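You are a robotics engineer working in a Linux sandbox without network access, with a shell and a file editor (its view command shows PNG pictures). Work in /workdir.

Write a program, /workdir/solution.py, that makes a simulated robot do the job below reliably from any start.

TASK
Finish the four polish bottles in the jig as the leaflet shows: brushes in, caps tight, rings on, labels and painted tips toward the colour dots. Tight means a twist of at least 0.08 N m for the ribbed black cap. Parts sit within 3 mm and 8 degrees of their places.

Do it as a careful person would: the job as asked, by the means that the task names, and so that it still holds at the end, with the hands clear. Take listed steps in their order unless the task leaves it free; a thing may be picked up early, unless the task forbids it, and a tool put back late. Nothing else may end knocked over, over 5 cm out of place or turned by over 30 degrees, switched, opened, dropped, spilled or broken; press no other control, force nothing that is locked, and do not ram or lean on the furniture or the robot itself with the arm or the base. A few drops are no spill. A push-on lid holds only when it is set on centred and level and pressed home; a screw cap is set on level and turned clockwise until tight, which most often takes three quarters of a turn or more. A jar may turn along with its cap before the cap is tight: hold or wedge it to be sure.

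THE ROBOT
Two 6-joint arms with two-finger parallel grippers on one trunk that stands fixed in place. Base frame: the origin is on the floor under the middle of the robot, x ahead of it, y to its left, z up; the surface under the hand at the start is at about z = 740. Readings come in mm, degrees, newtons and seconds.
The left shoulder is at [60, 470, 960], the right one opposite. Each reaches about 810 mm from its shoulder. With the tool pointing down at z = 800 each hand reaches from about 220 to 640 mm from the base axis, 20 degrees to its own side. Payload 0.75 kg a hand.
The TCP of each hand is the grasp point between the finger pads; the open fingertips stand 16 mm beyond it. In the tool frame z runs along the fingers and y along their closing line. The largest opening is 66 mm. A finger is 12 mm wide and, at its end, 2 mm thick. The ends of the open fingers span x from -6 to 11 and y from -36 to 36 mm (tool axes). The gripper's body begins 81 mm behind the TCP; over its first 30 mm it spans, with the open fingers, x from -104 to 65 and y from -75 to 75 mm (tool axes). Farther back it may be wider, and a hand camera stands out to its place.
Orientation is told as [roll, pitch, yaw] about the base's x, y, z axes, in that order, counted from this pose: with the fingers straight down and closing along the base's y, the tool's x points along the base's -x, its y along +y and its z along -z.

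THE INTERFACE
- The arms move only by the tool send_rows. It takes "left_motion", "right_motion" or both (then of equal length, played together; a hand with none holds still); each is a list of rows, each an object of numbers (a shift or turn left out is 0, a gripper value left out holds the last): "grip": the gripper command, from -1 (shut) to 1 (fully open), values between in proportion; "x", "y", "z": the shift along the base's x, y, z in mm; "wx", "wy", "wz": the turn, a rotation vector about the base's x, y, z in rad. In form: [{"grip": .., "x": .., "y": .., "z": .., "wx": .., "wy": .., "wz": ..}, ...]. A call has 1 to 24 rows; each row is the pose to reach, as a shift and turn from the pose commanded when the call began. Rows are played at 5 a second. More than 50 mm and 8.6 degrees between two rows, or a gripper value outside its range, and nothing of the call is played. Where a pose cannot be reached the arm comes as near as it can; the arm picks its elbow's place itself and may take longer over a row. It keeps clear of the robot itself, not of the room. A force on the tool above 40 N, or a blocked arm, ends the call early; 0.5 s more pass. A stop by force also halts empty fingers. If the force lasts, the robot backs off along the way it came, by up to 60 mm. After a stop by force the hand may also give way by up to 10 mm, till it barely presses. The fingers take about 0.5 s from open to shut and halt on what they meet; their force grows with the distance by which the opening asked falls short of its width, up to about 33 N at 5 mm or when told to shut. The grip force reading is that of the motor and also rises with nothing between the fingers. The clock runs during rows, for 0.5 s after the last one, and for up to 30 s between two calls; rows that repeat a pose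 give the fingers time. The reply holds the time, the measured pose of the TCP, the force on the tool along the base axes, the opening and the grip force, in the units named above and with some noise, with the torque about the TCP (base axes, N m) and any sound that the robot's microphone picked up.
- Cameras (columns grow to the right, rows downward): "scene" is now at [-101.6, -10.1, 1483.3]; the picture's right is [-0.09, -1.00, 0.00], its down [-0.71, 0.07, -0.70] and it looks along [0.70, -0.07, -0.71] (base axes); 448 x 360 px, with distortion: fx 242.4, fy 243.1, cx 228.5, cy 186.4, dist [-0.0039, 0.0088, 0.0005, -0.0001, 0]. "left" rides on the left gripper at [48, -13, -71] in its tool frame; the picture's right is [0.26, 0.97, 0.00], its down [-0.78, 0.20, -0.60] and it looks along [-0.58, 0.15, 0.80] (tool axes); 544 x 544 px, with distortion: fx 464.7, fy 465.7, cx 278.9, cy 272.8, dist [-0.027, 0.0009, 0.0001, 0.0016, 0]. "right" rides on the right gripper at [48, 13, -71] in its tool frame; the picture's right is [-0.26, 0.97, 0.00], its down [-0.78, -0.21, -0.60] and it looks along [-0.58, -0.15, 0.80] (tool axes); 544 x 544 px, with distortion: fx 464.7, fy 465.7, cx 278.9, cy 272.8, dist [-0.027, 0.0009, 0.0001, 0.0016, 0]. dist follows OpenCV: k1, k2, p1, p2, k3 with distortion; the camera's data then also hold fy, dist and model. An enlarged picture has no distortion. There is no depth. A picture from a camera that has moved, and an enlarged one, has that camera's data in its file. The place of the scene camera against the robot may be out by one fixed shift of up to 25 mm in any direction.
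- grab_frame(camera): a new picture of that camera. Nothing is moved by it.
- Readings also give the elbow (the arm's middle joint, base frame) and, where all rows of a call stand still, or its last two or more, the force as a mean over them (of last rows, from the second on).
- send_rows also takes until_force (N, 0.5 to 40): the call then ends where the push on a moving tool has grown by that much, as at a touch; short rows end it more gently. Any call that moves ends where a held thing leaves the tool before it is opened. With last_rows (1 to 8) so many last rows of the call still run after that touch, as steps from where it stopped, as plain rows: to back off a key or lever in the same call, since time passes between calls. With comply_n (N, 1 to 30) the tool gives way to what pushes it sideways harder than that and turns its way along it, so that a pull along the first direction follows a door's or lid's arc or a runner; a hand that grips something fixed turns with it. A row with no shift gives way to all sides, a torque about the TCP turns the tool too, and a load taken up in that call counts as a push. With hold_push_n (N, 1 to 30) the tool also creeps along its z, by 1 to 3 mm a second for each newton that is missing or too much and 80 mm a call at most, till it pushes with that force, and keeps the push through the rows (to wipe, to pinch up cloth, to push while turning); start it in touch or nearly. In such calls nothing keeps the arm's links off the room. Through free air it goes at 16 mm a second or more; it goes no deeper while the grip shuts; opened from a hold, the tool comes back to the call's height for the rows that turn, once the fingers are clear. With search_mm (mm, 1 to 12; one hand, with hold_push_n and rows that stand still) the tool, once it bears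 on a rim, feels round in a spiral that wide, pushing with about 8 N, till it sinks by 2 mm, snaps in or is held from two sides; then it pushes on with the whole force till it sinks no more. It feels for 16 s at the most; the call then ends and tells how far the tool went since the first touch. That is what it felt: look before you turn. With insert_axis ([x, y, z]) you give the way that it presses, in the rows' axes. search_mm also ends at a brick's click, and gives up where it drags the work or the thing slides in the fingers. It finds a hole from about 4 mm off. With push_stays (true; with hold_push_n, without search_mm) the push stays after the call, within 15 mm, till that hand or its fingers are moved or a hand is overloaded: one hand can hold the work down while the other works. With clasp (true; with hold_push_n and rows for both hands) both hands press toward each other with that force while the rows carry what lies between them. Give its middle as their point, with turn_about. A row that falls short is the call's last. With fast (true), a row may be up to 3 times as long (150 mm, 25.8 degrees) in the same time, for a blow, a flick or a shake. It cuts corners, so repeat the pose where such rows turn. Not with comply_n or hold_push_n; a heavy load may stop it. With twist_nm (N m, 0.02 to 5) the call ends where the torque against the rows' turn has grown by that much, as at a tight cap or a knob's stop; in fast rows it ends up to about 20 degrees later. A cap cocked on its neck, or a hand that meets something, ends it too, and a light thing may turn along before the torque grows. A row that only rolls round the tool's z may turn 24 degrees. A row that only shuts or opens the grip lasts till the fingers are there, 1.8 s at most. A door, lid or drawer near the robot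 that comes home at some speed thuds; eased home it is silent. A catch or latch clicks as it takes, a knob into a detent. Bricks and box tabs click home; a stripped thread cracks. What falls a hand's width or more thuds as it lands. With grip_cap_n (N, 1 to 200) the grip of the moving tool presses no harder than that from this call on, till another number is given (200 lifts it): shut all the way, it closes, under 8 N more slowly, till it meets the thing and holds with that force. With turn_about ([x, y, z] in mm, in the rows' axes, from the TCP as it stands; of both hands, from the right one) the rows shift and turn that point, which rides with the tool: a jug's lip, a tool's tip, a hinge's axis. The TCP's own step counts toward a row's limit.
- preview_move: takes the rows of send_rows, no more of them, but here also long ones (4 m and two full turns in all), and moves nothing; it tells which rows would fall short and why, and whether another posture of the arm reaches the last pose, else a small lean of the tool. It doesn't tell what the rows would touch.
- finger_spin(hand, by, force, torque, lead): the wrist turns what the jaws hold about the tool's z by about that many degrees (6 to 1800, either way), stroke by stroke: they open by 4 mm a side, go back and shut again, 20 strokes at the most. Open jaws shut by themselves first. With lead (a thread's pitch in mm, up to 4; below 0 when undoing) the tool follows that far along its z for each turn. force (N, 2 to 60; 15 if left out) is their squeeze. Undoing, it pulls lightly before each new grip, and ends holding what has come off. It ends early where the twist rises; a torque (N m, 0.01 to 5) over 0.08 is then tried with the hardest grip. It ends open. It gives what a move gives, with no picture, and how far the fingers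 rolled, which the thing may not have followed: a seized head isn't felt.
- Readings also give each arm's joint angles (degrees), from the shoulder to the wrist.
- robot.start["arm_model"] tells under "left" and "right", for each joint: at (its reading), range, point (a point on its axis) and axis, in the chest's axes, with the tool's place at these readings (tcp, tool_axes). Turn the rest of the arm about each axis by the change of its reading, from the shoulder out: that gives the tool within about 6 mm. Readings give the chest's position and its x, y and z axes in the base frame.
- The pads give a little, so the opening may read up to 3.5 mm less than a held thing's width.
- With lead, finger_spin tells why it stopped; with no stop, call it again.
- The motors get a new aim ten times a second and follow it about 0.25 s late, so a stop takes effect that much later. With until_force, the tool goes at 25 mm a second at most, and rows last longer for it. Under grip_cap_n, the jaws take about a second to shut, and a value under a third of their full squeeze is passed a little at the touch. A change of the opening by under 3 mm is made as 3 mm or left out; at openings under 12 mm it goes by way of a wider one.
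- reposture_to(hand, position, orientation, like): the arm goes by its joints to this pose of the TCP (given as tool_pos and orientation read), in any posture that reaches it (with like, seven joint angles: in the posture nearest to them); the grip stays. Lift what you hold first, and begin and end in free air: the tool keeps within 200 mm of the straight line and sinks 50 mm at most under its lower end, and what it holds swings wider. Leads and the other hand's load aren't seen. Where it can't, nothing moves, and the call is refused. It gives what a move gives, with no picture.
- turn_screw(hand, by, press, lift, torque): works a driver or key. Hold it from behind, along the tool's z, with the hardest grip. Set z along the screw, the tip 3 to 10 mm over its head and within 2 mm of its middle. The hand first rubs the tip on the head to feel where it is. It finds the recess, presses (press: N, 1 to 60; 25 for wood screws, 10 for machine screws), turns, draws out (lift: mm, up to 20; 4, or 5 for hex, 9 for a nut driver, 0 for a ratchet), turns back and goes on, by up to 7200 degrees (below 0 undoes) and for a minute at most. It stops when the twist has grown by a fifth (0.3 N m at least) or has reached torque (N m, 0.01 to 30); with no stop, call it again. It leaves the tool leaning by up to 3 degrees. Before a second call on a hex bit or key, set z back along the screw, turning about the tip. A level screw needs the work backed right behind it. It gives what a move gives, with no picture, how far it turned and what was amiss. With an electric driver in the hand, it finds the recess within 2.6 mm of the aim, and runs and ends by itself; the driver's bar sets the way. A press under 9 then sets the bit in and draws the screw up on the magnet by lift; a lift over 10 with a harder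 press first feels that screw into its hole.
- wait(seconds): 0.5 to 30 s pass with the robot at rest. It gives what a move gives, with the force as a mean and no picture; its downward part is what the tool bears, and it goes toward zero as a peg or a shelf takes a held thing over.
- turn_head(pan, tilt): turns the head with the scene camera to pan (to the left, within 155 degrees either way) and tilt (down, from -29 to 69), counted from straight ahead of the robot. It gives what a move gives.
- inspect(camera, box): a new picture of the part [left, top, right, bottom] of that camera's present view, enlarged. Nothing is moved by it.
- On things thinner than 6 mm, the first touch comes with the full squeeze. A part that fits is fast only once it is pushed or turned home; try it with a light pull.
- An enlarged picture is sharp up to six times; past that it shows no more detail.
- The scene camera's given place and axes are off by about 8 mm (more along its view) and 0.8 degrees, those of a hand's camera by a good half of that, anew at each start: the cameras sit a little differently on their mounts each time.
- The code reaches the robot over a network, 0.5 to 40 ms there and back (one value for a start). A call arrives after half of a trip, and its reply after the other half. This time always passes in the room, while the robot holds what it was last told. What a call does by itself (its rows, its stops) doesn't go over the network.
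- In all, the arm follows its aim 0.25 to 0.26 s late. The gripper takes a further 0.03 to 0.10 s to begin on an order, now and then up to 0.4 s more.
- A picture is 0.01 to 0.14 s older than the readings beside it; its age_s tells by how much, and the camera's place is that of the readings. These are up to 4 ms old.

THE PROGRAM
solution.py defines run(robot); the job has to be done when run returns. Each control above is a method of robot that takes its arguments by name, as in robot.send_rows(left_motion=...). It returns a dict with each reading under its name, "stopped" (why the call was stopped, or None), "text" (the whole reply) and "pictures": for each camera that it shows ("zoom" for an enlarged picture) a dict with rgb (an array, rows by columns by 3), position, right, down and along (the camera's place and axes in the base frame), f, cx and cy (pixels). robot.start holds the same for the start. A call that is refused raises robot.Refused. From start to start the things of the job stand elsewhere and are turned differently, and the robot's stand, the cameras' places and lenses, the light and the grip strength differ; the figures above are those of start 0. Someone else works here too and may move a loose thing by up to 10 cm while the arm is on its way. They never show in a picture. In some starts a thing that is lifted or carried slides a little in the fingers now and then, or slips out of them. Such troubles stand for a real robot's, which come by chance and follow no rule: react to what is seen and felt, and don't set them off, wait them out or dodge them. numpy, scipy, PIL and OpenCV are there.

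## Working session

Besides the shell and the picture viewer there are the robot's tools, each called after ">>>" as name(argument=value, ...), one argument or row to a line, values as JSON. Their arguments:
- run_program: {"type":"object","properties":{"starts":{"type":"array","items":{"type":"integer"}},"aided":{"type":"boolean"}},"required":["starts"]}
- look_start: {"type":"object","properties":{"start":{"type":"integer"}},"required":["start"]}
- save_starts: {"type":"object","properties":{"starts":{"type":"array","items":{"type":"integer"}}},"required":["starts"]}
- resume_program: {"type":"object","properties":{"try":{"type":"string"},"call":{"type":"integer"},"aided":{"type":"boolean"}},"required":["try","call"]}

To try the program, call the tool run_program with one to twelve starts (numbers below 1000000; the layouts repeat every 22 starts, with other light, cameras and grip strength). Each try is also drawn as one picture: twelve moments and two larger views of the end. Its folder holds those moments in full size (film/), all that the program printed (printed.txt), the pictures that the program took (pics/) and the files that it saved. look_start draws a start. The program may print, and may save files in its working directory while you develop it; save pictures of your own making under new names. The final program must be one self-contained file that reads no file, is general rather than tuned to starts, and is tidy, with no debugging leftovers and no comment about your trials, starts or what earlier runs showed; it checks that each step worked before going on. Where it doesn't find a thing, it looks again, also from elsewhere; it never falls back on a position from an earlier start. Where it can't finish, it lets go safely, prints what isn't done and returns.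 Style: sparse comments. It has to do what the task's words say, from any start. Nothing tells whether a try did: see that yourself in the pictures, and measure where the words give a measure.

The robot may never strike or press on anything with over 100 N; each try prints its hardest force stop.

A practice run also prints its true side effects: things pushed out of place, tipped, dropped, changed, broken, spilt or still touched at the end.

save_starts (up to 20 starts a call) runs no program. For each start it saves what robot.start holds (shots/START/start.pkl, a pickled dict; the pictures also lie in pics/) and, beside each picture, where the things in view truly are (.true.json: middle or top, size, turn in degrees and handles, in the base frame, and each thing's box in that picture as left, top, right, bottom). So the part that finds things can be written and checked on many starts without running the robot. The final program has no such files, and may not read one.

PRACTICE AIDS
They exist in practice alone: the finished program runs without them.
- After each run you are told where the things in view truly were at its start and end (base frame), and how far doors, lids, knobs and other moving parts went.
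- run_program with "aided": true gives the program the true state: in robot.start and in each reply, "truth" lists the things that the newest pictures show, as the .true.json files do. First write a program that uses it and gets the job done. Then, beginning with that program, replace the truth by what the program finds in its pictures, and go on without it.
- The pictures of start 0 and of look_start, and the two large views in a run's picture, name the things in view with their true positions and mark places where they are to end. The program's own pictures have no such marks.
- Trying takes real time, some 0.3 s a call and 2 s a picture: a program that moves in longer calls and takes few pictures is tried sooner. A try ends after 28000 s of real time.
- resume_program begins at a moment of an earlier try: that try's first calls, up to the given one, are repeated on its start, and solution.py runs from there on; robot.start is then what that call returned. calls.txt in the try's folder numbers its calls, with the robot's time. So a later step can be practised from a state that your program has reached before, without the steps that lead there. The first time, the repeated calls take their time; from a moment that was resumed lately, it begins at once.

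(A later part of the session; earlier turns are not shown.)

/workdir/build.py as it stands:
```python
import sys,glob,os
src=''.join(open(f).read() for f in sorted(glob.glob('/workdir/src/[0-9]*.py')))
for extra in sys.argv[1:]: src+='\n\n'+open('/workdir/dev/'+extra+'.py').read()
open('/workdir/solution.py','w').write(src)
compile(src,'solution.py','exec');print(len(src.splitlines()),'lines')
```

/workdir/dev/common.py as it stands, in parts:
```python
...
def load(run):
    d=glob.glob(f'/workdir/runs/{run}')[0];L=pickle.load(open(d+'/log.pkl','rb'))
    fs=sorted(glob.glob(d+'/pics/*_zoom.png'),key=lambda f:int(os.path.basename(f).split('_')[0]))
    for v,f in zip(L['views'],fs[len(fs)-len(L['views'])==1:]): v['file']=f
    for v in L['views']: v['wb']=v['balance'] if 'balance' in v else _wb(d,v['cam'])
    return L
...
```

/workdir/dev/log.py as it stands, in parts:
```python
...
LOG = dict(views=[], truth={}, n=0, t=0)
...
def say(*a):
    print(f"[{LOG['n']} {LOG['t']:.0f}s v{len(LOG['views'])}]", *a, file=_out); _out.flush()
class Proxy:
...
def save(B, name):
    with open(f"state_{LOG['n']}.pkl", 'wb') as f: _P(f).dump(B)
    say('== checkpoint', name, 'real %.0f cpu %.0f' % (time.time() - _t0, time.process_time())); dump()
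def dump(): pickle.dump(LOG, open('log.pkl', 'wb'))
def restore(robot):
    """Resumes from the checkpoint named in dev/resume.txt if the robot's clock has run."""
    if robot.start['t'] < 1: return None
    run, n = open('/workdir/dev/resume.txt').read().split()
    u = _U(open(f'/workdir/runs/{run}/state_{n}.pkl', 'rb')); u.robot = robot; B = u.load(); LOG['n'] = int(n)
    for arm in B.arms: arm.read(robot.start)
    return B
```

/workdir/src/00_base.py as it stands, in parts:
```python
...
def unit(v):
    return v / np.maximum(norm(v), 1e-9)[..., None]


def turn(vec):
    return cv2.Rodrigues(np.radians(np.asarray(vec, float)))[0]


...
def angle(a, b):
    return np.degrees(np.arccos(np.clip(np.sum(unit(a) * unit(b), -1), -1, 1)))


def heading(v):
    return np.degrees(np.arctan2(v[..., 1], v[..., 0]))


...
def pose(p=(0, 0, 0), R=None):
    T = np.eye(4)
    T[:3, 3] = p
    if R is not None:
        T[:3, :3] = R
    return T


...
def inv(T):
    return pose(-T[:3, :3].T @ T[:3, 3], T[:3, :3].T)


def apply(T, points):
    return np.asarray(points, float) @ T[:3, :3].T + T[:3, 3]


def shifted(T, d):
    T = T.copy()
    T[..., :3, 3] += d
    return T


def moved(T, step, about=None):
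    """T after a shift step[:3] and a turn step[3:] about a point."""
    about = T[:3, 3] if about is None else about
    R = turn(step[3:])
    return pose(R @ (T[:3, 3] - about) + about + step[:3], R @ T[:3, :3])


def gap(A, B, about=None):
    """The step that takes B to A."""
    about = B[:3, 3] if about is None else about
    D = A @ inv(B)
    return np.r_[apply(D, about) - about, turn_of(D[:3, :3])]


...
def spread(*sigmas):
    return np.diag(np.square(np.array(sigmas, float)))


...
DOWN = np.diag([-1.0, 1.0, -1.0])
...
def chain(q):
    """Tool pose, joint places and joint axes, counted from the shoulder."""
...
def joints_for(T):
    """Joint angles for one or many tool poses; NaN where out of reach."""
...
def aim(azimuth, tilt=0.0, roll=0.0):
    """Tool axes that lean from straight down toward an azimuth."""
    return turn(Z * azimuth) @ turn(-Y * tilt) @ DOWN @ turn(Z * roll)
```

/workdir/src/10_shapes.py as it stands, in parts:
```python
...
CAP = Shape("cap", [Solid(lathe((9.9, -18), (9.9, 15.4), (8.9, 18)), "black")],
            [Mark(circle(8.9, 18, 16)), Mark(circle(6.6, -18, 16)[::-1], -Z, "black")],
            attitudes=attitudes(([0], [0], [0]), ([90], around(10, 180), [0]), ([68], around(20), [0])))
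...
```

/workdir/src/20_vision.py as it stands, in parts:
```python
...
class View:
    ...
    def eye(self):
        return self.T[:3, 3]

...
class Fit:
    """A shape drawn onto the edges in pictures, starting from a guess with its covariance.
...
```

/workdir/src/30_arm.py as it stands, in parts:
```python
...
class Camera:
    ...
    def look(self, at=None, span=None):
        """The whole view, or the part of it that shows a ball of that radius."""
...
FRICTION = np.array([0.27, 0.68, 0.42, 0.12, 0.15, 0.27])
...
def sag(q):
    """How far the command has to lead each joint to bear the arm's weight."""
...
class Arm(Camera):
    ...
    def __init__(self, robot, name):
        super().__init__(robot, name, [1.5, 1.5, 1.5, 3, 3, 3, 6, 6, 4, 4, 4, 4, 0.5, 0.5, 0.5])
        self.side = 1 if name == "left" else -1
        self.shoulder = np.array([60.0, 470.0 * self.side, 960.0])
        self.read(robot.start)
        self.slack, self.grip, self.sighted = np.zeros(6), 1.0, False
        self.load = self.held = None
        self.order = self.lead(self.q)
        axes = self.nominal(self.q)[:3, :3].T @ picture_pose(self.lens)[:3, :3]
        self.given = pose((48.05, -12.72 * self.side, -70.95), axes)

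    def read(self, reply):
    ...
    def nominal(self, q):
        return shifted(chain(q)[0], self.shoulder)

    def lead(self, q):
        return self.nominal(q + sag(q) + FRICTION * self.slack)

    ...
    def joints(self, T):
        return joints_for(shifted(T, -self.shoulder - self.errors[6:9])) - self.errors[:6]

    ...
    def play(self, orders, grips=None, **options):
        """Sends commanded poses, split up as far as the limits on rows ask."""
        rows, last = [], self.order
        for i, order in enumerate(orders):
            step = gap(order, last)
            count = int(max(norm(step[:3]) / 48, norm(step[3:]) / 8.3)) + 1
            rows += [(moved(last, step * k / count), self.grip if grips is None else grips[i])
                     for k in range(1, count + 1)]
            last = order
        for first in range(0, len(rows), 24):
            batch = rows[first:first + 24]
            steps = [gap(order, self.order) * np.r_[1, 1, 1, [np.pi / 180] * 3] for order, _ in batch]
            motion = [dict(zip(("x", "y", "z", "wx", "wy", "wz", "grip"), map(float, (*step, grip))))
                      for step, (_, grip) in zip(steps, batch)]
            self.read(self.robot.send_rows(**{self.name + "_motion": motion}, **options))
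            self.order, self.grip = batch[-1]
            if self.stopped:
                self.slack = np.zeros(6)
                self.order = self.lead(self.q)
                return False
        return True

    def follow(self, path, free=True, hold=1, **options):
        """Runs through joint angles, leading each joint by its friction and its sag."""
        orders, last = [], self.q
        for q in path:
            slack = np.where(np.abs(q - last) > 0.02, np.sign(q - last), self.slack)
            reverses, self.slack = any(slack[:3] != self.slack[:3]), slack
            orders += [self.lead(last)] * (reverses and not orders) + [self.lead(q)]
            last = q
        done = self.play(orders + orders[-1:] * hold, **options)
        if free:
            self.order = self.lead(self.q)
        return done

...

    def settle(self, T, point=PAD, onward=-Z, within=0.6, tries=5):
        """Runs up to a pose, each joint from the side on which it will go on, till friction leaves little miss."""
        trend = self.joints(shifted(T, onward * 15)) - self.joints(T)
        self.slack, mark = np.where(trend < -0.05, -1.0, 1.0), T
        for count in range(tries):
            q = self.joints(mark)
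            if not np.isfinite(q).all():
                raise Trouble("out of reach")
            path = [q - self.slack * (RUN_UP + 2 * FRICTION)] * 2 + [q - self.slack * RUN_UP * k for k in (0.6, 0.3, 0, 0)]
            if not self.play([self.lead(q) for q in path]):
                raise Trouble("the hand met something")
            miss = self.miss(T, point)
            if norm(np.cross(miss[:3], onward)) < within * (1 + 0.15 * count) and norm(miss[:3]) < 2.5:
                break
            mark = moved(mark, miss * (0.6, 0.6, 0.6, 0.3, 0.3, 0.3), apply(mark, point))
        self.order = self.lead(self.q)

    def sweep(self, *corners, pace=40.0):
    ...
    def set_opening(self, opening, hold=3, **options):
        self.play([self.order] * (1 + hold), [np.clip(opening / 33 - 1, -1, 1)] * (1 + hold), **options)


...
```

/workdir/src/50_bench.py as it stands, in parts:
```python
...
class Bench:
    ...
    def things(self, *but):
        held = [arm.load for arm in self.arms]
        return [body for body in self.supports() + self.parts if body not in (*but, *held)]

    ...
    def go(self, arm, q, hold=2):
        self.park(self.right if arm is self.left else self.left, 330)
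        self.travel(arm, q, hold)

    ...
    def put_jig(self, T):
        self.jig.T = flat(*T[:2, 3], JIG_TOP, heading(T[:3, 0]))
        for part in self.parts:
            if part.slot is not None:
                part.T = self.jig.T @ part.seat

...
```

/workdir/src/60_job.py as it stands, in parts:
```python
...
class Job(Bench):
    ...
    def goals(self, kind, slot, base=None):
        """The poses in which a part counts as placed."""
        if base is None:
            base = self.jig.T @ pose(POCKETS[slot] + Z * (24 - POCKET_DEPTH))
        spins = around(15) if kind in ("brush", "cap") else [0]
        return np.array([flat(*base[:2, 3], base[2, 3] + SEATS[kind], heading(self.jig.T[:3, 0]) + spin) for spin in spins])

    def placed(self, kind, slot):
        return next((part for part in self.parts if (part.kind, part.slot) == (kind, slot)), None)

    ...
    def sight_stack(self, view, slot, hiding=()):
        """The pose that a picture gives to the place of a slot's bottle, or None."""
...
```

>>> run_program(
  starts=[1,13],
  aided=true,
)

```text
start 1: the program ran to its end; ended at 375 s after 163 calls; force stops 0; side effects: none; picture: runs/025_start1/film.png
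truly, at the start (base frame, mm): capping jig middle [538.0, 131.0, 752.0], turned 13.0 degrees; square pink bottle middle [609.0, 272.0, 772.0], turned -90.0 degrees; pink swatch ring middle [542.0, 348.0, 753.0], turned -90.0 degrees; square teal bottle middle [477.0, 272.0, 772.0], turned -90.0 degrees; bottle brush middle [543.0, -209.0, 778.0], turned -90.0 degrees; teal swatch ring middle [686.0, 369.0, 753.0], turned 0.0 degrees; square purple bottle middle [669.0, 243.0, 772.0], turned -24.0 degrees; bottle brush middle [609.0, -209.0, 778.0], turned -90.0 degrees; purple swatch ring middle [476.0, 348.0, 753.0], turned -90.0 degrees; square orange bottle middle [543.0, 272.0, 772.0], turned -90.0 degrees; bottle brush middle [675.0, -209.0, 778.0], turned -90.0 degrees; orange swatch ring middle [608.0, 348.0, 753.0], turned -90.0 degrees; ribbed black cap middle [496.0, -156.0, 754.0], turned 46.0 degrees; ribbed black cap middle [427.0, -161.0, 750.0], turned 153.0 degrees; ribbed black cap middle [459.0, -339.0, 750.0], turned -56.0 degrees; ribbed black cap middle [498.0, -295.0, 758.0], turned 150.0 degrees
truly, at the end (base frame, mm): capping jig middle [538.0, 131.0, 752.0], turned 13.0 degrees; square pink bottle middle [609.0, 272.0, 772.0], turned -90.0 degrees; pink swatch ring middle [542.0, 348.0, 753.0], turned -90.0 degrees; square teal bottle middle [477.0, 272.0, 772.0], turned -90.0 degrees; teal swatch ring middle [686.0, 369.0, 753.0], turned 0.0 degrees; square purple bottle middle [669.0, 243.0, 772.0], turned -24.0 degrees; purple swatch ring middle [476.0, 348.0, 753.0], turned -90.0 degrees; square orange bottle middle [543.0, 272.0, 772.0], turned -90.0 degrees; orange swatch ring middle [608.0, 348.0, 753.0], turned -90.0 degrees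; ribbed black cap middle [496.0, -156.0, 754.0], turned 46.0 degrees; ribbed black cap middle [427.0, -161.0, 750.0], turned 153.0 degrees; ribbed black cap middle [459.0, -339.0, 750.0], turned -56.0 degrees; ribbed black cap middle [498.0, -295.0, 758.0], turned 150.0 degrees; black powder jar middle [446.0, -490.0, 761.0], turned -90.0 degrees; purple powder jar middle [446.0, -555.0, 761.0], turned -90.0 degrees; yellow powder jar middle [511.0, -490.0, 761.0], turned -90.0 degrees

start 13: the program ran to its end; ended at 378 s after 163 calls; force stops 0; side effects: none; picture: runs/025_start13/film.png
truly, at the start (base frame, mm): capping jig middle [524.0, 127.0, 752.0], turned -9.0 degrees; square pink bottle middle [584.0, 202.0, 754.0], turned 125.0 degrees; pink swatch ring middle [542.0, 348.0, 753.0], turned -90.0 degrees; square teal bottle middle [538.0, 288.0, 772.0], turned 167.0 degrees; bottle brush middle [543.0, -209.0, 778.0], turned -90.0 degrees; teal swatch ring middle [717.0, 377.0, 751.0], turned 170.0 degrees; square purple bottle middle [682.0, 202.0, 754.0], turned -84.0 degrees; bottle brush middle [609.0, -209.0, 778.0], turned -90.0 degrees; purple swatch ring middle [645.0, 363.0, 753.0], turned -40.0 degrees; square orange bottle middle [499.0, 219.0, 768.0], turned 140.0 degrees; bottle brush middle [675.0, -209.0, 778.0], turned -90.0 degrees; orange swatch ring middle [569.0, 396.0, 750.0], turned -89.0 degrees; ribbed black cap middle [477.0, -79.0, 750.0], turned 69.0 degrees; ribbed black cap middle [523.0, -243.0, 758.0], turned 173.0 degrees; ribbed black cap middle [509.0, -295.0, 758.0], turned 45.0 degrees; ribbed black cap middle [675.0, -281.0, 766.0], turned -90.0 degrees
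truly, at the end (base frame, mm): capping jig middle [524.0, 127.0, 752.0], turned -9.0 degrees; square pink bottle middle [584.0, 202.0, 754.0], turned 125.0 degrees; pink swatch ring middle [542.0, 348.0, 753.0], turned -90.0 degrees; square teal bottle middle [538.0, 288.0, 772.0], turned 167.0 degrees; teal swatch ring middle [717.0, 377.0, 751.0], turned 170.0 degrees; square purple bottle middle [682.0, 202.0, 754.0], turned -84.0 degrees; purple swatch ring middle [645.0, 363.0, 753.0], turned -40.0 degrees; square orange bottle middle [499.0, 219.0, 768.0], turned 140.0 degrees; orange swatch ring middle [569.0, 396.0, 750.0], turned -89.0 degrees; ribbed black cap middle [477.0, -79.0, 750.0], turned 69.0 degrees; ribbed black cap middle [523.0, -243.0, 758.0], turned 173.0 degrees; ribbed black cap middle [509.0, -295.0, 758.0], turned 45.0 degrees; ribbed black cap middle [675.0, -281.0, 766.0], turned -90.0 degrees; black powder jar middle [446.0, -490.0, 761.0], turned -90.0 degrees; purple powder jar middle [446.0, -555.0, 761.0], turned -90.0 degrees; yellow powder jar middle [511.0, -490.0, 761.0], turned -90.0 degrees
```

```bash
cd /workdir && cat > dev/d2.py <<'E'
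exec(open('/workdir/dev/common.py').read())
from scipy.optimize import least_squares
def rd(r,n):
    R=Rotation.from_euler("xyz",r[n+"_orientation"],degrees=True).as_matrix()@DOWN
    return pose(np.array(r[n+"_tool_pos"])-(60,470*(1 if n=='left' else -1),960),R)
def data(run,n):
    L=pickle.load(open(glob.glob(f'/workdir/runs/{run}')[0]+'/log.pkl','rb'));C0=rd(L['start'],n);p=np.zeros(3);R=np.eye(3);D=[]
    for k,a,r in L['moves']:
        if n+'_motion' not in a: continue
        m=a[n+'_motion'];p=p+[m[c] for c in 'xyz'];R=turn(np.degrees([m[c] for c in('wx','wy','wz')]))@R
        q=joints_for(rd(r,n));T,pl,ax=chain(q);F=np.array(r.get(n+'_mean force',r[n+'_contact_force']));M=np.array(r[n+'_moment'])
        tau=np.sum(ax*(np.cross((T[:3,3]-pl)/1000,F)+M),1);D.append((p,R,q,tau))
    return C0,D
if __name__=='__main__':
  for run in('025_start1','025_start13'):
    for n in('left','right'):
        C0,D=data(run,n);q=np.array([d[2] for d in D]);tau=np.array([d[3] for d in D]);S=np.array([sag(x) for x in q])
        def lag(x):
            C=moved(C0,x);return np.array([joints_for(pose(C[:3,3]+p,R@C[:3,:3])) for p,R,_,_ in D])-q
        def res(x,show=False):
            l=lag(x);out=[];cs=[]
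            for j in range(6):
                A=np.c_[tau[:,j],S[:,j]];c=np.linalg.lstsq(A,l[:,j],rcond=None)[0];out.append(l[:,j]-A@c);cs.append(c)
            if show: print(run,n,'C0',x,'\n give',np.array(cs)[:,0].round(3).tolist(),'sag',np.array(cs)[:,1],'\n rms',np.std(out,1).round(3).tolist(),'mean',np.mean(out,1),'|tau|',np.abs(tau).mean(0), 'lag-sag',np.abs(l-S).mean(0))
            return np.ravel(out)
        res(least_squares(res,np.zeros(6),diff_step=None,x_scale=[5,5,5,1,1,1]).x,True)
E
python3 dev/d2.py
```

```text
025_start1 left C0 [ 1.13 -1.21  5.19 -0.32 -1.02  0.03] 
 give [-0.46, 0.106, -0.152, 0.242, 0.017, -2.993] sag [0.   0.92 1.01 0.33 2.01 0.  ] 
 rms [0.223, 0.606, 0.299, 0.295, 0.28, 0.342] mean [-0.11 -0.02  0.   -0.04 -0.03  0.  ] |tau| [0.34 0.7  2.12 0.12 1.44 0.06] lag-sag [0.28 0.56 0.41 0.22 0.23 0.32]
025_start1 right C0 [-0.38 -1.1  11.54  1.36 -0.73  0.03] 
 give [-0.382, 0.304, -0.166, 0.15, 0.057, -3.28] sag [0.   0.99 0.75 1.71 2.92 0.  ] 
 rms [0.217, 0.549, 0.234, 0.198, 0.215, 0.222] mean [-0.03 -0.04  0.   -0.03 -0.01 -0.  ] |tau| [0.24 0.76 2.55 0.1  1.69 0.1 ] lag-sag [0.23 0.58 0.47 0.15 0.18 0.36]
025_start13 left C0 [ 0.37 -0.16  7.6  -0.4  -1.19  0.1 ] 
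 give [-0.34, 0.163, -0.147, 0.302, 0.007, -3.338] sag [0.   1.06 0.74 0.63 1.76 0.  ] 
 rms [0.229, 0.597, 0.297, 0.233, 0.259, 0.305] mean [-0.02 -0.02 -0.   -0.05 -0.03  0.  ] |tau| [0.33 0.79 2.47 0.12 1.63 0.07] lag-sag [0.24 0.57 0.46 0.19 0.2  0.33]
025_start13 right C0 [ 1.35  2.16 11.14  1.28 -0.87  0.01] 
 give [-0.353, 0.218, -0.132, 0.022, 0.006, -2.918] sag [0.   0.84 1.11 0.59 1.9  0.  ] 
 rms [0.195, 0.565, 0.237, 0.281, 0.243, 0.304] mean [-0.01 -0.03  0.    0.02 -0.04 -0.  ] |tau| [0.25 0.62 2.24 0.09 1.55 0.09] lag-sag [0.2  0.59 0.36 0.18 0.2  0.35]
```

```bash
cd /workdir && cat > dev/d3.py <<'E'
import sys;__name__='x'
exec(open('/workdir/dev/d2.py').read())
def full(run,n):
    L=pickle.load(open(glob.glob(f'/workdir/runs/{run}')[0]+'/log.pkl','rb'));C0,D=data(run,n)
    W=[np.r_[r.get(n+'_mean force',r[n+'_contact_force']),r[n+'_moment']] for k,a,r in L['moves'] if n+'_motion' in a]
    return C0,D,np.array(W)
for run in('025_start1',):
  for n in('left','right'):
    C0,D,W=full(run,n);q=np.array([d[2] for d in D]);S=np.array([sag(x) for x in q])
    Js=[]
    for x in q:
        T,pl,ax=chain(x);Js.append(np.c_[np.cross(ax,(T[:3,3]-pl)/1000),ax].T)
    Js=np.array(Js);tF=np.einsum('nij,ni->nj',Js[:,:3],W[:,:3]);tM=np.einsum('nij,ni->nj',Js[:,3:],W[:,3:])
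    def lag(x):
        C=moved(C0,x);return np.array([joints_for(pose(C[:3,3]+p,R@C[:3,:3])) for p,R,_,_ in D])-q
    def res(x,show=False):
        l=lag(x);out=[];cs=[]
        for j in range(6):
            A=np.c_[tF,tM,S[:,j]];c=np.linalg.lstsq(A,l[:,j],rcond=None)[0];out.append(l[:,j]-A@c);cs.append(c)
        if show:
            print(run,n,'C0',x,'\n',np.array(cs),'\n rms',np.std(out,1).round(3).tolist())
            for i in range(30,44): print(l[i]-S[i],W[i],q[i].round())
        return np.ravel(out)
    res(least_squares(res,np.zeros(6),x_scale=[5,5,5,1,1,1]).x,True)
E
python3 dev/d3.py
```

```text
025_start1 left C0 [ 1.11 -1.2   5.69 -0.33 -1.01 -0.02] 
 [[-0.3  -0.09 -0.07 -1.08  0.11 -0.   -0.38  0.25  0.25  0.38 -1.2  -0.55  0.  ]
 [-0.12 -0.41  0.07  0.02  0.32 -0.   -1.17 -1.03 -1.03  0.04  1.98 -0.71  0.77]
 [ 0.1   0.04 -0.44  0.24  0.38  0.    0.9  -0.33 -0.33  0.16  0.42  0.74  1.08]
 [ 0.   -0.18  0.02  0.55  0.01  0.   -1.18  2.98  2.98 -2.2  -5.81 -0.21  0.03]
 [-0.11  0.02  0.12 -0.14 -0.16 -0.   -1.67 -0.41 -0.41  0.82 -0.01 -2.26  0.98]
 [-0.02  0.17 -0.01 -0.56 -0.02 -0.    2.8  -2.71 -2.71  2.1   5.47 -1.41  0.  ]] 
 rms [0.165, 0.141, 0.25, 0.229, 0.238, 0.277]
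[-0.45 -0.53  0.41  0.24 -0.02 -0.48] [ 5.34 -7.44 -1.46 -0.13 -0.06 -0.06] [-60.  26.  84.  -0.  70. -32.]
[-0.33 -0.54  0.28 -0.07  0.07 -0.22] [ 5.3  -6.8  -2.2  -0.03 -0.06 -0.1 ] [-61.  26.  85.   0.  70. -34.]
[-0.35 -0.5   0.22 -0.01  0.   -0.26] [ 4.2  -6.57 -1.65  0.04 -0.03 -0.09] [-61.  26.  85.   0.  70. -34.]
[ 0.24 -0.46  0.35 -0.1  -0.03  0.07] [ 4.92 -7.36 -1.47  0.12  0.03  0.02] [ -51.   13.  109.   19.   43. -130.]
[ 0.2  -0.21 -0.23 -0.79  0.43  0.5 ] [ 1.8  -2.8  -2.   -0.03 -0.07 -0.12] [ -51.   13.  109.   19.   43. -130.]
[ 0.19 -0.19 -0.24 -0.78  0.42  0.48] [ 2.06 -2.8  -2.06  0.   -0.05 -0.05] [ -51.   13.  109.   19.   43. -130.]
[ 0.24  0.58 -0.38 -0.12  0.07  0.33] [-7.4   6.3  -0.3  -0.04 -0.09  0.02] [-48.  23.  88.   4.  66.  51.]
[ 0.27  0.83 -0.59 -0.13  0.24  0.46] [-7.29  6.85 -1.01 -0.03 -0.08  0.05] [-48.  26.  82.  -0.  72.  97.]
[-0.48  0.93 -0.74  0.43  0.21 -0.17] [-5.4   7.1  -0.8  -0.08 -0.02 -0.11] [-49.  26.  81.   1.  73.  97.]
[-0.4   0.84 -0.64  0.31  0.11 -0.17] [-6.24  7.78 -1.11 -0.07 -0.03 -0.1 ] [-49.  26.  81.   1.  73.  97.]
[-0.49 -0.6   0.41  0.37 -0.15  0.24] [ 6.05 -7.59 -1.49  0.04  0.1   0.11] [-55.  20.  98.  10.  44. 116.]
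[-0.32 -0.81  0.72  0.05 -0.61  0.23] [ 5.7  -9.3  -1.9   0.05  0.04  0.02] [-55.  19.  99.   9.  43. 117.]
[-0.32 -0.77  0.66  0.09 -0.57  0.11] [ 5.72 -7.92 -1.69  0.12  0.05  0.07] [-55.  19.  99.   9.  43. 117.]
[ 0.21  0.83 -0.61 -0.02  0.23 -0.4 ] [-7.6  9.5 -0.9  0.  -0.1 -0.1] [-50.  32.  73.   5.  64.  22.]
025_start1 right C0 [-0.51 -1.06 11.63  1.34 -0.7   0.02] 
 [[-0.25 -0.14  0.1  -1.1  -0.05  0.    1.55 -0.87 -0.87 -0.05  2.14  1.63  0.  ]
 [ 0.1  -0.32  0.11 -0.22  0.25  0.    1.94 -0.03 -0.03 -0.26  0.24  1.61  0.88]
 [-0.04 -0.07 -0.32  0.08  0.25  0.   -1.34 -1.28 -1.28 -0.14  2.36 -0.76  0.73]
 [-0.03  0.02 -0.15  0.37  0.2  -0.    2.24  1.01  1.01 -0.36 -2.63  2.4   0.81]
 [ 0.09  0.05 -0.02 -0.03  0.05 -0.    0.84  1.02  1.02 -0.06 -2.43  0.48  2.51]
 [-0.01  0.01  0.05 -0.2  -0.09 -0.   -2.77 -0.91 -0.91 -0.12  1.87 -5.94  0.  ]] 
 rms [0.159, 0.128, 0.195, 0.161, 0.197, 0.201]
[ 0.16  0.75 -0.31  0.14  0.04  0.34] [-12.4  -13.4   -2.8   -0.01  -0.09   0.09] [47. 46. 46.  4. 70. 94.]
[ 0.19  0.7  -0.02  0.28 -0.13  0.37] [-12.84 -14.76  -2.4    0.04  -0.07   0.11] [ 48.  51.  38.   4.  71. 115.]
[ 0.19  1.19 -0.97 -0.12  0.62  0.47] [-12.5  -15.    -2.8    0.08  -0.07   0.1 ] [ 48.  51.  37.   4.  72. 115.]
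[ 0.19  1.16 -0.9  -0.11  0.59  0.46] [-12.8  -14.91  -2.79   0.08  -0.05   0.05] [ 48.  51.  37.   4.  72. 115.]
[ 0.18  0.01  1.17 -0.29 -0.34 -0.52] [ 6.2   6.4   3.   -0.06  0.13 -0.1 ] [48. 52. 36.  2. 81. 15.]
[ 0.06  0.33  0.69 -0.11 -0.44 -0.42] [-2.5  -1.6   1.2  -0.07  0.01 -0.14] [ 48.  53.  37.   0.  88. -85.]
[ 0.07  0.19  0.54 -0.04 -0.05 -0.46] [ 2.5   3.41  1.47  0.    0.1  -0.09] [  48.   53.   37.   -0.   90. -108.]
[ 0.22 -0.93  0.66 -0.12 -0.17 -0.25] [14.3  15.9   1.4   0.01  0.07 -0.07] [  49.   52.   39.   -1.   89. -108.]
[ 0.17 -0.75  0.34 -0.03  0.01 -0.32] [14.03 16.04  0.23 -0.04  0.11 -0.09] [  49.   52.   40.   -1.   89. -108.]
[ 0.26 -0.79  0.47 -0.21 -0.07  0.69] [ 8.4  11.2  -1.6  -0.04  0.1   0.07] [56. 36. 69. -4. 62. 73.]
[ 0.19 -0.6   0.32  0.05  0.08  0.29] [ 6.31  9.59 -1.47  0.03 -0.07  0.12] [ 60.  28.  82.  -5.  50. 160.]
[-0.13 -0.97  0.92  0.05 -0.45  0.31] [ 6.   10.   -2.    0.03 -0.1   0.  ] [ 60.  28.  82.  -5.  50. 160.]
[-0.12 -0.93  0.86  0.05 -0.44  0.31] [ 5.65  9.88 -1.52  0.05 -0.09  0.02] [ 60.  28.  82.  -5.  50. 160.]
[-0.35 -0.49 -0.45  0.1   0.06 -0.56] [-0.31  0.41 -4.51 -0.02 -0.13 -0.1 ] [19. 26. 81. -0. 73. 56.]
```

```bash
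cd /workdir && cat > dev/d3.py <<'E'
import sys;__name__='x'
exec(open('/workdir/dev/d2.py').read())
for run in('025_start1','025_start13'):
  for n in('left','right'):
    C0,D=data(run,n);q=np.array([d[2] for d in D]);S=np.array([sag(x) for x in q])
    dq=np.diff(q,axis=0,prepend=q[:1]);big=np.abs(dq).max(1)>8;sg=np.sign(dq)
    def lag(x):
        C=moved(C0,x);return np.array([joints_for(pose(C[:3,3]+p,R@C[:3,:3])) for p,R,_,_ in D])-q
    def res(x,show=False):
        l=lag(x);out=[];cs=[]
        for j in range(6):
            m=big&(np.abs(dq[:,j])>3)
            A=np.c_[sg[m,j],S[m,j]];c=np.linalg.lstsq(A,l[m,j],rcond=None)[0];out.append(l[m,j]-A@c);cs.append(c)
        if show: print(run,n,'C0',x,'\n fr',np.array(cs)[:,0],'sag',np.array(cs)[:,1],'rms',[np.std(o).round(2) for o in out],'|S|',np.abs(S).mean(0))
        return np.concatenate(out)
    x=least_squares(res,np.zeros(6),x_scale=[5,5,5,1,1,1],loss='soft_l1',f_scale=.3).x;res(x,True)
    C=moved(C0,x);E=np.array([(R@C[:3,:3]).T@chain(qq+sag(qq)+FRICTION*s)[0][:3,2] for (p,R,qq,_),s in zip(D,sg)])[big]
    print('  axis err mean',np.degrees(E.mean(0)[:2]),'sd',np.degrees(E.std(0)[:2]))
E
python3 dev/d3.py
```

```text
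025_start1 left C0 [ 1.37 -1.56  4.6  -0.36 -0.99  0.  ] 
 fr [0.32 0.61 0.44 0.12 0.12 0.26] sag [0.   0.73 1.23 0.53 2.33 0.  ] rms [np.float64(0.07), np.float64(0.2), np.float64(0.33), np.float64(0.2), np.float64(0.25), np.float64(0.24)] |S| [0.   1.08 0.53 0.06 0.06 0.  ]
  axis err mean [-0.07  0.02] sd [0.14 0.15]
025_start1 right C0 [-0.2  -0.77 11.57  1.39 -0.71  0.03] 
 fr [0.24 0.62 0.46 0.13 0.1  0.43] sag [0.   0.9  1.08 0.43 1.88 0.  ] rms [np.float64(0.07), np.float64(0.14), np.float64(0.15), np.float64(0.18), np.float64(0.17), np.float64(0.22)] |S| [0.   1.05 0.52 0.04 0.03 0.  ]
  axis err mean [-0.  0.] sd [0.14 0.22]
025_start13 left C0 [ 0.51 -0.89  8.24 -0.44 -1.17 -0.02] 
 fr [0.3  0.69 0.55 0.14 0.12 0.26] sag [ 0.    0.88  1.28 -0.03  0.42  0.  ] rms [np.float64(0.08), np.float64(0.14), np.float64(0.17), np.float64(0.18), np.float64(0.18), np.float64(0.22)] |S| [0.   1.08 0.53 0.06 0.06 0.  ]
  axis err mean [-0.04  0.01] sd [0.17 0.15]
025_start13 right C0 [ 1.56  2.35 11.95  1.3  -0.85 -0.02] 
 fr [0.17 0.63 0.41 0.12 0.08 0.33] sag [ 0.    0.85  1.45  0.41 -0.89  0.  ] rms [np.float64(0.08), np.float64(0.14), np.float64(0.17), np.float64(0.43), np.float64(0.17), np.float64(0.32)] |S| [0.   1.05 0.52 0.04 0.03 0.  ]
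  axis err mean [-0.01 -0.01] sd [0.2  0.22]
```

```bash
cd /workdir && python3 - <<'E'
p='src/30_arm.py';s=open(p).read()
s=s.replace('''        self.order = self.lead(self.q)
        axes =''','''        self.order, self.spindle = self.lead(self.q), 0 * Z
        axes =''')
s=s.replace('''                self.slack = np.zeros(6)
                self.order = self.lead(self.q)
''','''                self.slack = np.zeros(6)
                self.order, self.spindle = self.lead(self.q), 0.1 * Z
''')
s=s.replace('''        if free:
            self.order = self.lead(self.q)
''','''        if free and done:
            self.anchor()
''')
s=s.replace('''apply(mark, point))
        self.order = self.lead(self.q)
''','''apply(mark, point))
        self.anchor()
''')
s=s.replace('''    def follow(self''','''    def anchor(self):
        """Reckons the commanded pose anew after a free move. The spindle averages what such moves tell of its z axis."""
        order = self.lead(self.q)
        self.order, self.spindle = order, 0.95 * self.spindle + Z

    def follow(self''')
open(p,'w').write(s)
E
```

```text
(no output)
```

```bash
cd /workdir && python3 - <<'E'
p='src/30_arm.py';s=open(p).read()
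s=s.replace('''0.95 * self.spindle + Z
''','''0.95 * order[:3, :3].T @ self.order[:3, :3] @ self.spindle + Z
''')
s=s.replace('''    def settle(self''','''    def roll(self, by, pace=8.0, sink=0.0, **options):
        """Turns the last joint alone; clockwise from above for a hand that points down."""
        step = np.r_[-Z * sink, self.order[:3, :3] @ unit(self.spindle) * by]
        count = int(abs(by) / pace + 0.99)
        return self.play([moved(self.order, step * (k + 1) / count) for k in range(count)], **options)

    def settle(self''')
open(p,'w').write(s)
E
cat > dev/t2.py <<'E'
def run(robot):
    robot=Proxy(robot);B=restore(robot)
    try:
        arm=B.right;arm.spindle=0*Z;slot=0
        def note(tag):
            arm.look(arm.tool()[:3,3],10)
            c=[t for t in LOG['last'] if 'ribbed' in t['name'] and t['centre'][2]>790];b=[(t['yaw'],t['centre'][2]) for t in LOG['last'] if 'pink bottle' in t['name'] or 'jig' in t['name']]
            say(tag,'q5 %.1f lag %.2f'%(arm.q[5],gap(arm.order,arm.nominal(arm.q))[3:]@arm.tool()[:3,2]),'at',arm.tool()[:3,3],'F',arm.reply['right_contact_force'],'M',arm.reply['right_moment'],'o',arm.opening,[(t['centre'],t['yaw'],t['tilt']) for t in c],b)
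        cap=B.placed('cap',0);cap.seat[2,3]+=6;B.put_jig(B.jig.T);out=heading(cap.at-arm.shoulder)
        for r in (60,-30,40,-80,-20,-100): B.go(arm,arm.joints(pose(cap.at+Z*70+B.random.normal(0,8,3),aim(out+r,B.random.uniform(0,15),r/3))))
        R=aim(out,0,-160)
        B.go(arm,arm.joints(pose(cap.at+Z*55,R)));arm.set_opening(50,2)
        view=arm.look();base=B.sight_stack(view,slot)
        fit=Fit([view],CAP,shifted(B.goals("cap",slot,base)[0],Z*6),spread(0.7,0.7,5,3,3,1),B.things(cap),5)
        say("cap",fit.score,fit.count,(inv(base)@fit.T)[:3,3],angle(fit.T[:3,2],Z))
        tool=pose(fit.T[:3,3]+Z*14,R);arm.set_opening(32,2)
        arm.settle(tool,Z*8);save(B,'grip')
        note('start');arm.set_opening(0,3);note('shut')
        for i in range(10):
            arm.roll(30,sink=.25);note('turn')
            if abs(arm.reply['right_moment'][2])>.25: break
        save(B,'turned')
    except Exception: traceback.print_exc()
    dump()
E
echo "023_start1 495" > dev/resume.txt; python3 build.py log trace t2
```

```text
2016 lines
```

>>> resume_program(
  try="023_start1",
  call=495,
  aided=true,
)

```text
start 1: the program ran to its end; ended at 830 s after 37 calls; force stops 0; side effects: pb cap1 is still touched; picture: runs/026_start1/film.png
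truly, at the start (base frame, mm): capping jig middle [538.0, 131.0, 752.0], turned 13.0 degrees; square pink bottle middle [609.0, 272.0, 772.0], turned -90.0 degrees; pink swatch ring middle [542.0, 348.0, 753.0], turned -90.0 degrees; square teal bottle middle [477.0, 272.0, 772.0], turned -90.0 degrees; bottle brush middle [543.0, -209.0, 778.0], turned -90.0 degrees; teal swatch ring middle [686.0, 369.0, 753.0], turned 0.0 degrees; square purple bottle middle [669.0, 243.0, 772.0], turned -24.0 degrees; bottle brush middle [609.0, -209.0, 778.0], turned -90.0 degrees; purple swatch ring middle [476.0, 348.0, 753.0], turned -90.0 degrees; square orange bottle middle [543.0, 272.0, 772.0], turned -90.0 degrees; bottle brush middle [675.0, -209.0, 778.0], turned -90.0 degrees; orange swatch ring middle [608.0, 348.0, 753.0], turned -90.0 degrees; ribbed black cap middle [496.0, -156.0, 754.0], turned 46.0 degrees; ribbed black cap middle [427.0, -161.0, 750.0], turned 153.0 degrees; ribbed black cap middle [459.0, -339.0, 750.0], turned -56.0 degrees; ribbed black cap middle [498.0, -295.0, 758.0], turned 150.0 degrees
truly, at the end (base frame, mm): capping jig middle [369.0, -41.0, 752.0], turned 52.0 degrees; square pink bottle middle [299.0, -124.0, 773.0], turned 49.0 degrees; pink swatch ring middle [542.0, 348.0, 753.0], turned -90.0 degrees; square teal bottle middle [344.0, -68.0, 773.0], turned 52.0 degrees; teal swatch ring middle [686.0, 369.0, 753.0], turned 0.0 degrees; square purple bottle middle [388.0, -11.0, 773.0], turned 52.0 degrees; purple swatch ring middle [476.0, 348.0, 753.0], turned -90.0 degrees; square orange bottle middle [433.0, 46.0, 773.0], turned 52.0 degrees; orange swatch ring middle [608.0, 348.0, 753.0], turned -90.0 degrees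; ribbed black cap middle [299.0, -124.0, 809.0], turned 127.0 degrees; ribbed black cap middle [459.0, -339.0, 750.0], turned -56.0 degrees; brush board middle [573.0, -248.0, 765.0], turned -89.0 degrees; bottle board middle [576.0, 310.0, 744.0], turned -90.0 degrees; black powder jar middle [446.0, -490.0, 761.0], turned -90.0 degrees; yellow powder jar middle [511.0, -490.0, 761.0], turned -90.0 degrees
```

```bash
cd /workdir && W=420 ./lg
```

```text
## 026_start1
[505 808s v1] sight_stack off jig [0.11 0.46 7.15] yaw 0.2
[505 808s v1] cap 0.7595056324845032 84 [ 0.37 -0.34 38.45] 0.9536471987632674
[509 815s v1] settle 3 [ 0.44 -0.43 -0.22 0.12 0.11 0. ]
[509 815s v1] == checkpoint grip real 35 cpu 1
[510 815s v2] start q5 -157.4 lag 0.09 at [ 293.09 -122.82 824.83] F [1.6, 1.3, 2.7] M [-0.14, 0.01, 0.14] o 32.0 [([299.0, -123.0, 811.0], 67.0, 0)] [(52.0, 752.0), (52.0, 773.0)]
[512 816s v3] shut q5 -157.4 lag 0.09 at [ 292.79 -122.83 824.54] F [0.2, -2.4, 4.0] M [0.02, -0.04, 0.01] o 19.2 [([299.0, -123.0, 811.0], 67.0, 1)] [(52.0, 752.0), (52.0, 773.0)]
[514 818s v4] turn q5 -127.7 lag 0.35 at [ 292.98 -123.03 824.34] F [-0.6, -2.5, 3.6] M [0.01, -0.13, 0.12] o 19.2 [([299.0, -123.0, 811.0], 37.0, 1)] [(52.0, 752.0), (51.0, 773.0)]
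[516 819s v5] turn q5 -97.5 lag 0.08 at [ 293.16 -123.33 823.95] F [-0.2, -2.7, 5.8] M [-0.01, -0.01, 0.1] o 19.2 [([299.0, -123.0, 811.0], 7.0, 1)] [(52.0, 752.0), (51.0, 773.0)]
[518 820s v6] turn q5 -67.9 lag 0.35 at [ 293.24 -123.63 823.76] F [0.3, -1.6, 3.5] M [-0.02, -0.01, 0.08] o 19.2 [([299.0, -123.0, 810.0], -23.0, 1)] [(52.0, 752.0), (51.0, 773.0)]
[520 822s v7] turn q5 -38.0 lag 0.39 at [ 293.42 -123.52 823.54] F [0.6, -0.9, 4.7] M [-0.27, -0.05, 0.23] o 19.2 [([300.0, -123.0, 810.0], -53.0, 1)] [(52.0, 752.0), (51.0, 773.0)]
[522 823s v8] turn q5 -7.6 lag 0.05 at [ 293.25 -123.82 823.55] F [0.2, -1.3, 4.3] M [-0.01, -0.09, 0.15] o 19.2 [([300.0, -123.0, 810.0], -83.0, 1)] [(52.0, 752.0), (51.0, 773.0)]
[524 824s v9] turn q5 22.1 lag 0.37 at [ 293.03 -123.82 823.14] F [2.4, -0.4, 7.3] M [-0.08, -0.15, 0.21] o 19.2 [([300.0, -123.0, 810.0], -113.0, 0)] [(52.0, 752.0), (51.0, 773.0)]
[526 826s v10] turn q5 52.3 lag 0.13 at [ 292.93 -123.82 823.04] F [0.7, -1.1, 4.3] M [-0.04, -0.12, 0.12] o 19.2 [([300.0, -123.0, 809.0], -143.0, 0)] [(52.0, 752.0), (51.0, 773.0)]
[528 827s v11] turn q5 82.1 lag 0.47 at [ 292.74 -123.62 822.75] F [-2.1, -3.9, 3.3] M [0.02, -0.11, 0.16] o 19.2 [([300.0, -124.0, 809.0], -172.0, 0)] [(52.0, 752.0), (50.0, 773.0)]
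[530 828s v12] turn q5 112.2 lag 0.35 at [ 292.73 -123.62 822.54] F [-0.8, -3.1, 3.6] M [0.01, -0.13, 0.18] o 19.2 [([299.0, -124.0, 809.0], 157.0, 0)] [(52.0, 752.0), (50.0, 773.0)]
[532 830s v13] turn q5 142.4 lag 0.29 at [ 292.87 -123.43 822.46] F [-0.6, -1.6, 4.0] M [-0.06, -0.02, 0.14] o 19.2 [([299.0, -124.0, 809.0], 127.0, 0)] [(52.0, 752.0), (49.0, 773.0)]
[532 830s v13] == checkpoint turned real 49 cpu 1
```

```bash
cd /workdir && cat > dev/t2.py <<'E'
def run(robot):
    robot=Proxy(robot);B=restore(robot)
    try:
        arm=B.right;slot=0
        def note(tag):
            arm.look(arm.tool()[:3,3],10)
            c=[t for t in LOG['last'] if 'ribbed' in t['name'] and t['centre'][2]>790];b=[(t['yaw'],t['centre'][2]) for t in LOG['last'] if 'pink bottle' in t['name'] or 'jig' in t['name']]
            say(tag,'q5 %.1f lag %.2f'%(arm.q[5],gap(arm.order,arm.nominal(arm.q))[3:]@arm.tool()[:3,2]),'at',arm.tool()[:3,3],'F',arm.reply['right_contact_force'],'M',arm.reply['right_moment'],'o',arm.opening,[(t['centre'],t['yaw'],t['tilt']) for t in c],b)
        arm.set_opening(34,2);note('open');arm.roll(-290);note('back');arm.set_opening(0,3);note('shut');save(B,'second')
        for i in range(30):
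            arm.roll(10 if i<18 else 5,5,sink=.08);note('turn')
    except Exception: traceback.print_exc()
    dump()
E
echo "026_start1 532" > dev/resume.txt; python3 build.py log trace t2
```

```text
2005 lines
```

>>> resume_program(
  try="026_start1",
  call=532,
  aided=true,
)

```text
start 1: the program ran to its end; ended at 867 s after 67 calls; force stops 0; side effects: pb cap1 is still touched; picture: runs/027_start1/film.png
truly, at the start (base frame, mm): capping jig middle [538.0, 131.0, 752.0], turned 13.0 degrees; square pink bottle middle [609.0, 272.0, 772.0], turned -90.0 degrees; pink swatch ring middle [542.0, 348.0, 753.0], turned -90.0 degrees; square teal bottle middle [477.0, 272.0, 772.0], turned -90.0 degrees; bottle brush middle [543.0, -209.0, 778.0], turned -90.0 degrees; teal swatch ring middle [686.0, 369.0, 753.0], turned 0.0 degrees; square purple bottle middle [669.0, 243.0, 772.0], turned -24.0 degrees; bottle brush middle [609.0, -209.0, 778.0], turned -90.0 degrees; purple swatch ring middle [476.0, 348.0, 753.0], turned -90.0 degrees; square orange bottle middle [543.0, 272.0, 772.0], turned -90.0 degrees; bottle brush middle [675.0, -209.0, 778.0], turned -90.0 degrees; orange swatch ring middle [608.0, 348.0, 753.0], turned -90.0 degrees; ribbed black cap middle [496.0, -156.0, 754.0], turned 46.0 degrees; ribbed black cap middle [427.0, -161.0, 750.0], turned 153.0 degrees; ribbed black cap middle [459.0, -339.0, 750.0], turned -56.0 degrees; ribbed black cap middle [498.0, -295.0, 758.0], turned 150.0 degrees
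truly, at the end (base frame, mm): capping jig middle [368.0, -41.0, 752.0], turned 52.0 degrees; square pink bottle middle [299.0, -124.0, 773.0], turned 52.0 degrees; pink swatch ring middle [542.0, 348.0, 753.0], turned -90.0 degrees; square teal bottle middle [344.0, -68.0, 773.0], turned 52.0 degrees; teal swatch ring middle [686.0, 369.0, 753.0], turned 0.0 degrees; square purple bottle middle [388.0, -11.0, 773.0], turned 52.0 degrees; purple swatch ring middle [476.0, 348.0, 753.0], turned -90.0 degrees; square orange bottle middle [433.0, 46.0, 773.0], turned 52.0 degrees; orange swatch ring middle [608.0, 348.0, 753.0], turned -90.0 degrees; ribbed black cap middle [299.0, -123.0, 807.0], turned -111.0 degrees; ribbed black cap middle [459.0, -339.0, 750.0], turned -56.0 degrees; ribbed black cap middle [494.0, -299.0, 758.0], turned 150.0 degrees; brush board middle [573.0, -248.0, 765.0], turned -89.0 degrees; bottle board middle [576.0, 310.0, 744.0], turned -90.0 degrees; black powder jar middle [446.0, -490.0, 761.0], turned -90.0 degrees; yellow powder jar middle [511.0, -490.0, 761.0], turned -90.0 degrees
```

```bash
cd /workdir && W=420 ./lg | sed 's/\.0\([],)]\)/\1/g; s/^\[[0-9]* [0-9]*s v[0-9]*\]//'
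```

```text
## 027_start1
 open q5 142.5 lag 0.01 at [ 292.23 -123.63 821.37] F [-0.8, -1.7, 2.2] M [0.01, -0.08, 0.18] o 34.4 [([300, -124, 809], 127, 0)] [(52, 752), (49, 773)]
 back q5 -146.8 lag -0.71 at [ 291.31 -123.83 819.78] F [1, 0.6, 0.7] M [-0.06, 0.06, -0.07] o 34.4 [([300, -124, 809], 127, 0)] [(52, 752), (49, 773)]
 shut q5 -146.9 lag -0.42 at [ 291.26 -124.04 819.72] F [0.5, 1.1, 3.4] M [-0.09, 0.02, -0.06] o 18.8 [([299, -123, 809], 129, 1)] [(52, 752), (51, 773)]
 == checkpoint second real 24 cpu 1
 turn q5 -137.8 lag 0.37 at [ 291.21 -123.73 819.69] F [0.5, 0.2, 1.4] M [-0.11, 0.03, 0.16] o 18.8 [([299, -123, 809], 120, 1)] [(52, 752), (50, 773)]
 turn q5 -127.7 lag 0.45 at [ 290.86 -123.95 819.72] F [-3, -5.5, -0.7] M [0.24, -0.19, 0.11] o 18.8 [([299, -124, 809], 110, 1)] [(52, 752), (52, 773)]
 turn q5 -117.5 lag 0.12 at [ 290.84 -123.54 819.7 ] F [-0.5, -2, 0.9] M [0.25, -0.08, 0.06] o 18.8 [([299, -124, 809], 99, 1)] [(52, 752), (52, 773)]
 turn q5 -107.5 lag 0.20 at [ 291.05 -123.44 819.69] F [-1.5, -1.6, 1.2] M [0.25, -0.14, 0.11] o 18.8 [([299, -124, 809], 89, 1)] [(52, 752), (52, 773)]
 turn q5 -97.5 lag 0.08 at [ 291. -123.13 819.65] F [-1.2, -2.2, 1.9] M [0.04, 0.01, 0.08] o 18.8 [([299, -123, 809], 79, 1)] [(52, 752), (52, 773)]
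 turn q5 -87.7 lag 0.36 at [ 291.12 -123.13 819.66] F [-0.6, -2.4, 1.3] M [0.1, -0.06, 0.11] o 18.8 [([299, -124, 809], 70, 1)] [(52, 752), (52, 773)]
 turn q5 -77.8 lag 0.36 at [ 291.21 -122.93 819.65] F [-1.4, -2.8, 0.1] M [0.1, -0.07, 0.07] o 18.8 [([299, -124, 809], 60, 1)] [(52, 752), (52, 773)]
 turn q5 -67.9 lag 0.45 at [ 291.39 -122.82 819.63] F [-2, -2.9, 0.1] M [0.12, -0.1, 0.08] o 18.8 [([299, -124, 809], 50, 1)] [(52, 752), (52, 774)]
 turn q5 -57.9 lag 0.45 at [ 291.79 -122.51 819.52] F [-2.1, -4.9, 0.7] M [0.19, -0.31, 0.15] o 18.8 [([299, -124, 809], 40, 1)] [(52, 752), (52, 774)]
 turn q5 -48.1 lag 0.57 at [ 291.98 -122.32 819.62] F [-0.9, -3, 0.6] M [0.1, -0.17, 0.2] o 18.8 [([299, -124, 809], 30, 1)] [(52, 752), (52, 774)]
 turn q5 -37.8 lag 0.39 at [ 292.09 -122.11 819.61] F [0.1, 0.2, 1.1] M [0.05, -0.16, 0.17] o 18.8 [([299, -123, 809], 20, 1)] [(52, 752), (52, 774)]
 turn q5 -28.2 lag 0.71 at [ 292.37 -122.21 819.7 ] F [0.5, -0.3, 1.2] M [-0.04, -0.07, 0.17] o 18.8 [([299, -123, 809], 10, 1)] [(52, 752), (52, 774)]
 turn q5 -18.0 lag 0.43 at [ 292.65 -122.3 819.58] F [1, -0.2, 1.4] M [0.05, -0.08, 0.15] o 18.8 [([299, -123, 809], 0, 1)] [(52, 752), (52, 774)]
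 turn q5 -8.3 lag 0.56 at [ 292.92 -122.3 819.58] F [-0.9, -0.7, 1.5] M [0.01, -0.2, 0.15] o 18.8 [([299, -124, 809], -10, 1)] [(52, 752), (52, 774)]
 turn q5 1.8 lag 0.47 at [ 293.21 -122.39 819.36] F [1.4, 0.1, 1.6] M [0.02, -0.21, 0.14] o 18.8 [([299, -124, 809], -20, 1)] [(52, 752), (52, 774)]
 turn q5 11.8 lag 0.48 at [ 293.41 -122.48 819.26] F [3, 0.9, 2.1] M [0, -0.13, 0.11] o 18.8 [([299, -124, 809], -30, 1)] [(52, 752), (52, 774)]
 turn q5 21.8 lag 0.38 at [ 293.6 -122.89 819.08] F [1, -0.4, -0.1] M [0.18, -0.23, 0.1] o 18.8 [([299, -124, 808], -40, 1)] [(52, 752), (52, 774)]
 turn q5 32.0 lag 0.27 at [ 293.7 -123.09 819.08] F [0.5, 0.2, 1.3] M [0.15, -0.18, 0.12] o 18.8 [([299, -124, 808], -50, 1)] [(52, 752), (52, 774)]
 turn q5 37.3 lag 0.06 at [ 293.83 -123.19 818.99] F [0.6, -0.1, 0.4] M [0.12, -0.1, 0.07] o 18.8 [([299, -124, 808], -55, 1)] [(52, 752), (52, 774)]
 turn q5 42.1 lag 0.25 at [ 293.84 -123.39 818.9 ] F [1.2, -1.5, -0.1] M [0.1, -0.3, 0.17] o 18.8 [([299, -124, 808], -60, 1)] [(52, 752), (52, 774)]
 turn q5 46.9 lag 0.34 at [ 294.02 -123.49 818.91] F [1.1, -1.2, 0.1] M [0.15, -0.27, 0.15] o 18.8 [([299, -124, 808], -65, 1)] [(52, 752), (52, 774)]
 turn q5 52.2 lag 0.23 at [ 294.05 -123.6 818.83] F [0.5, -1.5, 1.9] M [0.04, -0.28, 0.22] o 18.8 [([299, -124, 808], -70, 1)] [(52, 752), (52, 774)]
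 turn q5 57.6 lag -0.18 at [ 294.25 -123.69 818.72] F [1.9, 1.3, 2.8] M [-0.04, 0.01, 0.06] o 18.8 [([299, -124, 808], -76, 1)] [(52, 752), (51, 774)]
 turn q5 61.7 lag 0.41 at [ 294.28 -123.78 818.7 ] F [2.3, 0.8, 1.3] M [-0.13, -0.1, 0.19] o 18.8 [([299, -124, 808], -80, 1)] [(52, 752), (52, 774)]
 turn q5 67.4 lag -0.00 at [ 294.17 -124. 818.55] F [0.7, -0.9, 1.8] M [0.07, -0.03, 0.09] o 18.8 [([299, -124, 808], -85, 1)] [(52, 752), (52, 774)]
 turn q5 72.3 lag 0.19 at [ 293.95 -123.79 818.22] F [3.6, 2, 2] M [-0.18, 0.05, 0.1] o 18.8 [([299, -124, 807], -90, 0)] [(52, 752), (52, 773)]
 turn q5 77.6 lag -0.02 at [ 293.79 -124.2 818.15] F [-0.1, -1.5, 1.3] M [0.11, -0.08, 0.07] o 18.8 [([299, -124, 807], -95, 0)] [(52, 752), (52, 773)]
 turn q5 82.2 lag 0.07 at [ 293.82 -124.29 818.12] F [0.7, -1.1, 2.9] M [0.09, -0.2, 0.07] o 18.8 [([299, -124, 807], -100, 0)] [(52, 752), (52, 773)]
 turn q5 87.2 lag 0.16 at [ 294.02 -124.18 818.02] F [4.5, 2.8, 4.9] M [-0.22, 0.04, 0.07] o 18.8 [([299, -123, 807], -105, 0)] [(52, 752), (52, 773)]
 turn q5 92.6 lag -0.25 at [ 293.74 -124.29 818.03] F [2, -1, 2.7] M [0.12, -0.11, 0.13] o 18.8 [([299, -123, 807], -111, 0)] [(52, 752), (52, 773)]
```

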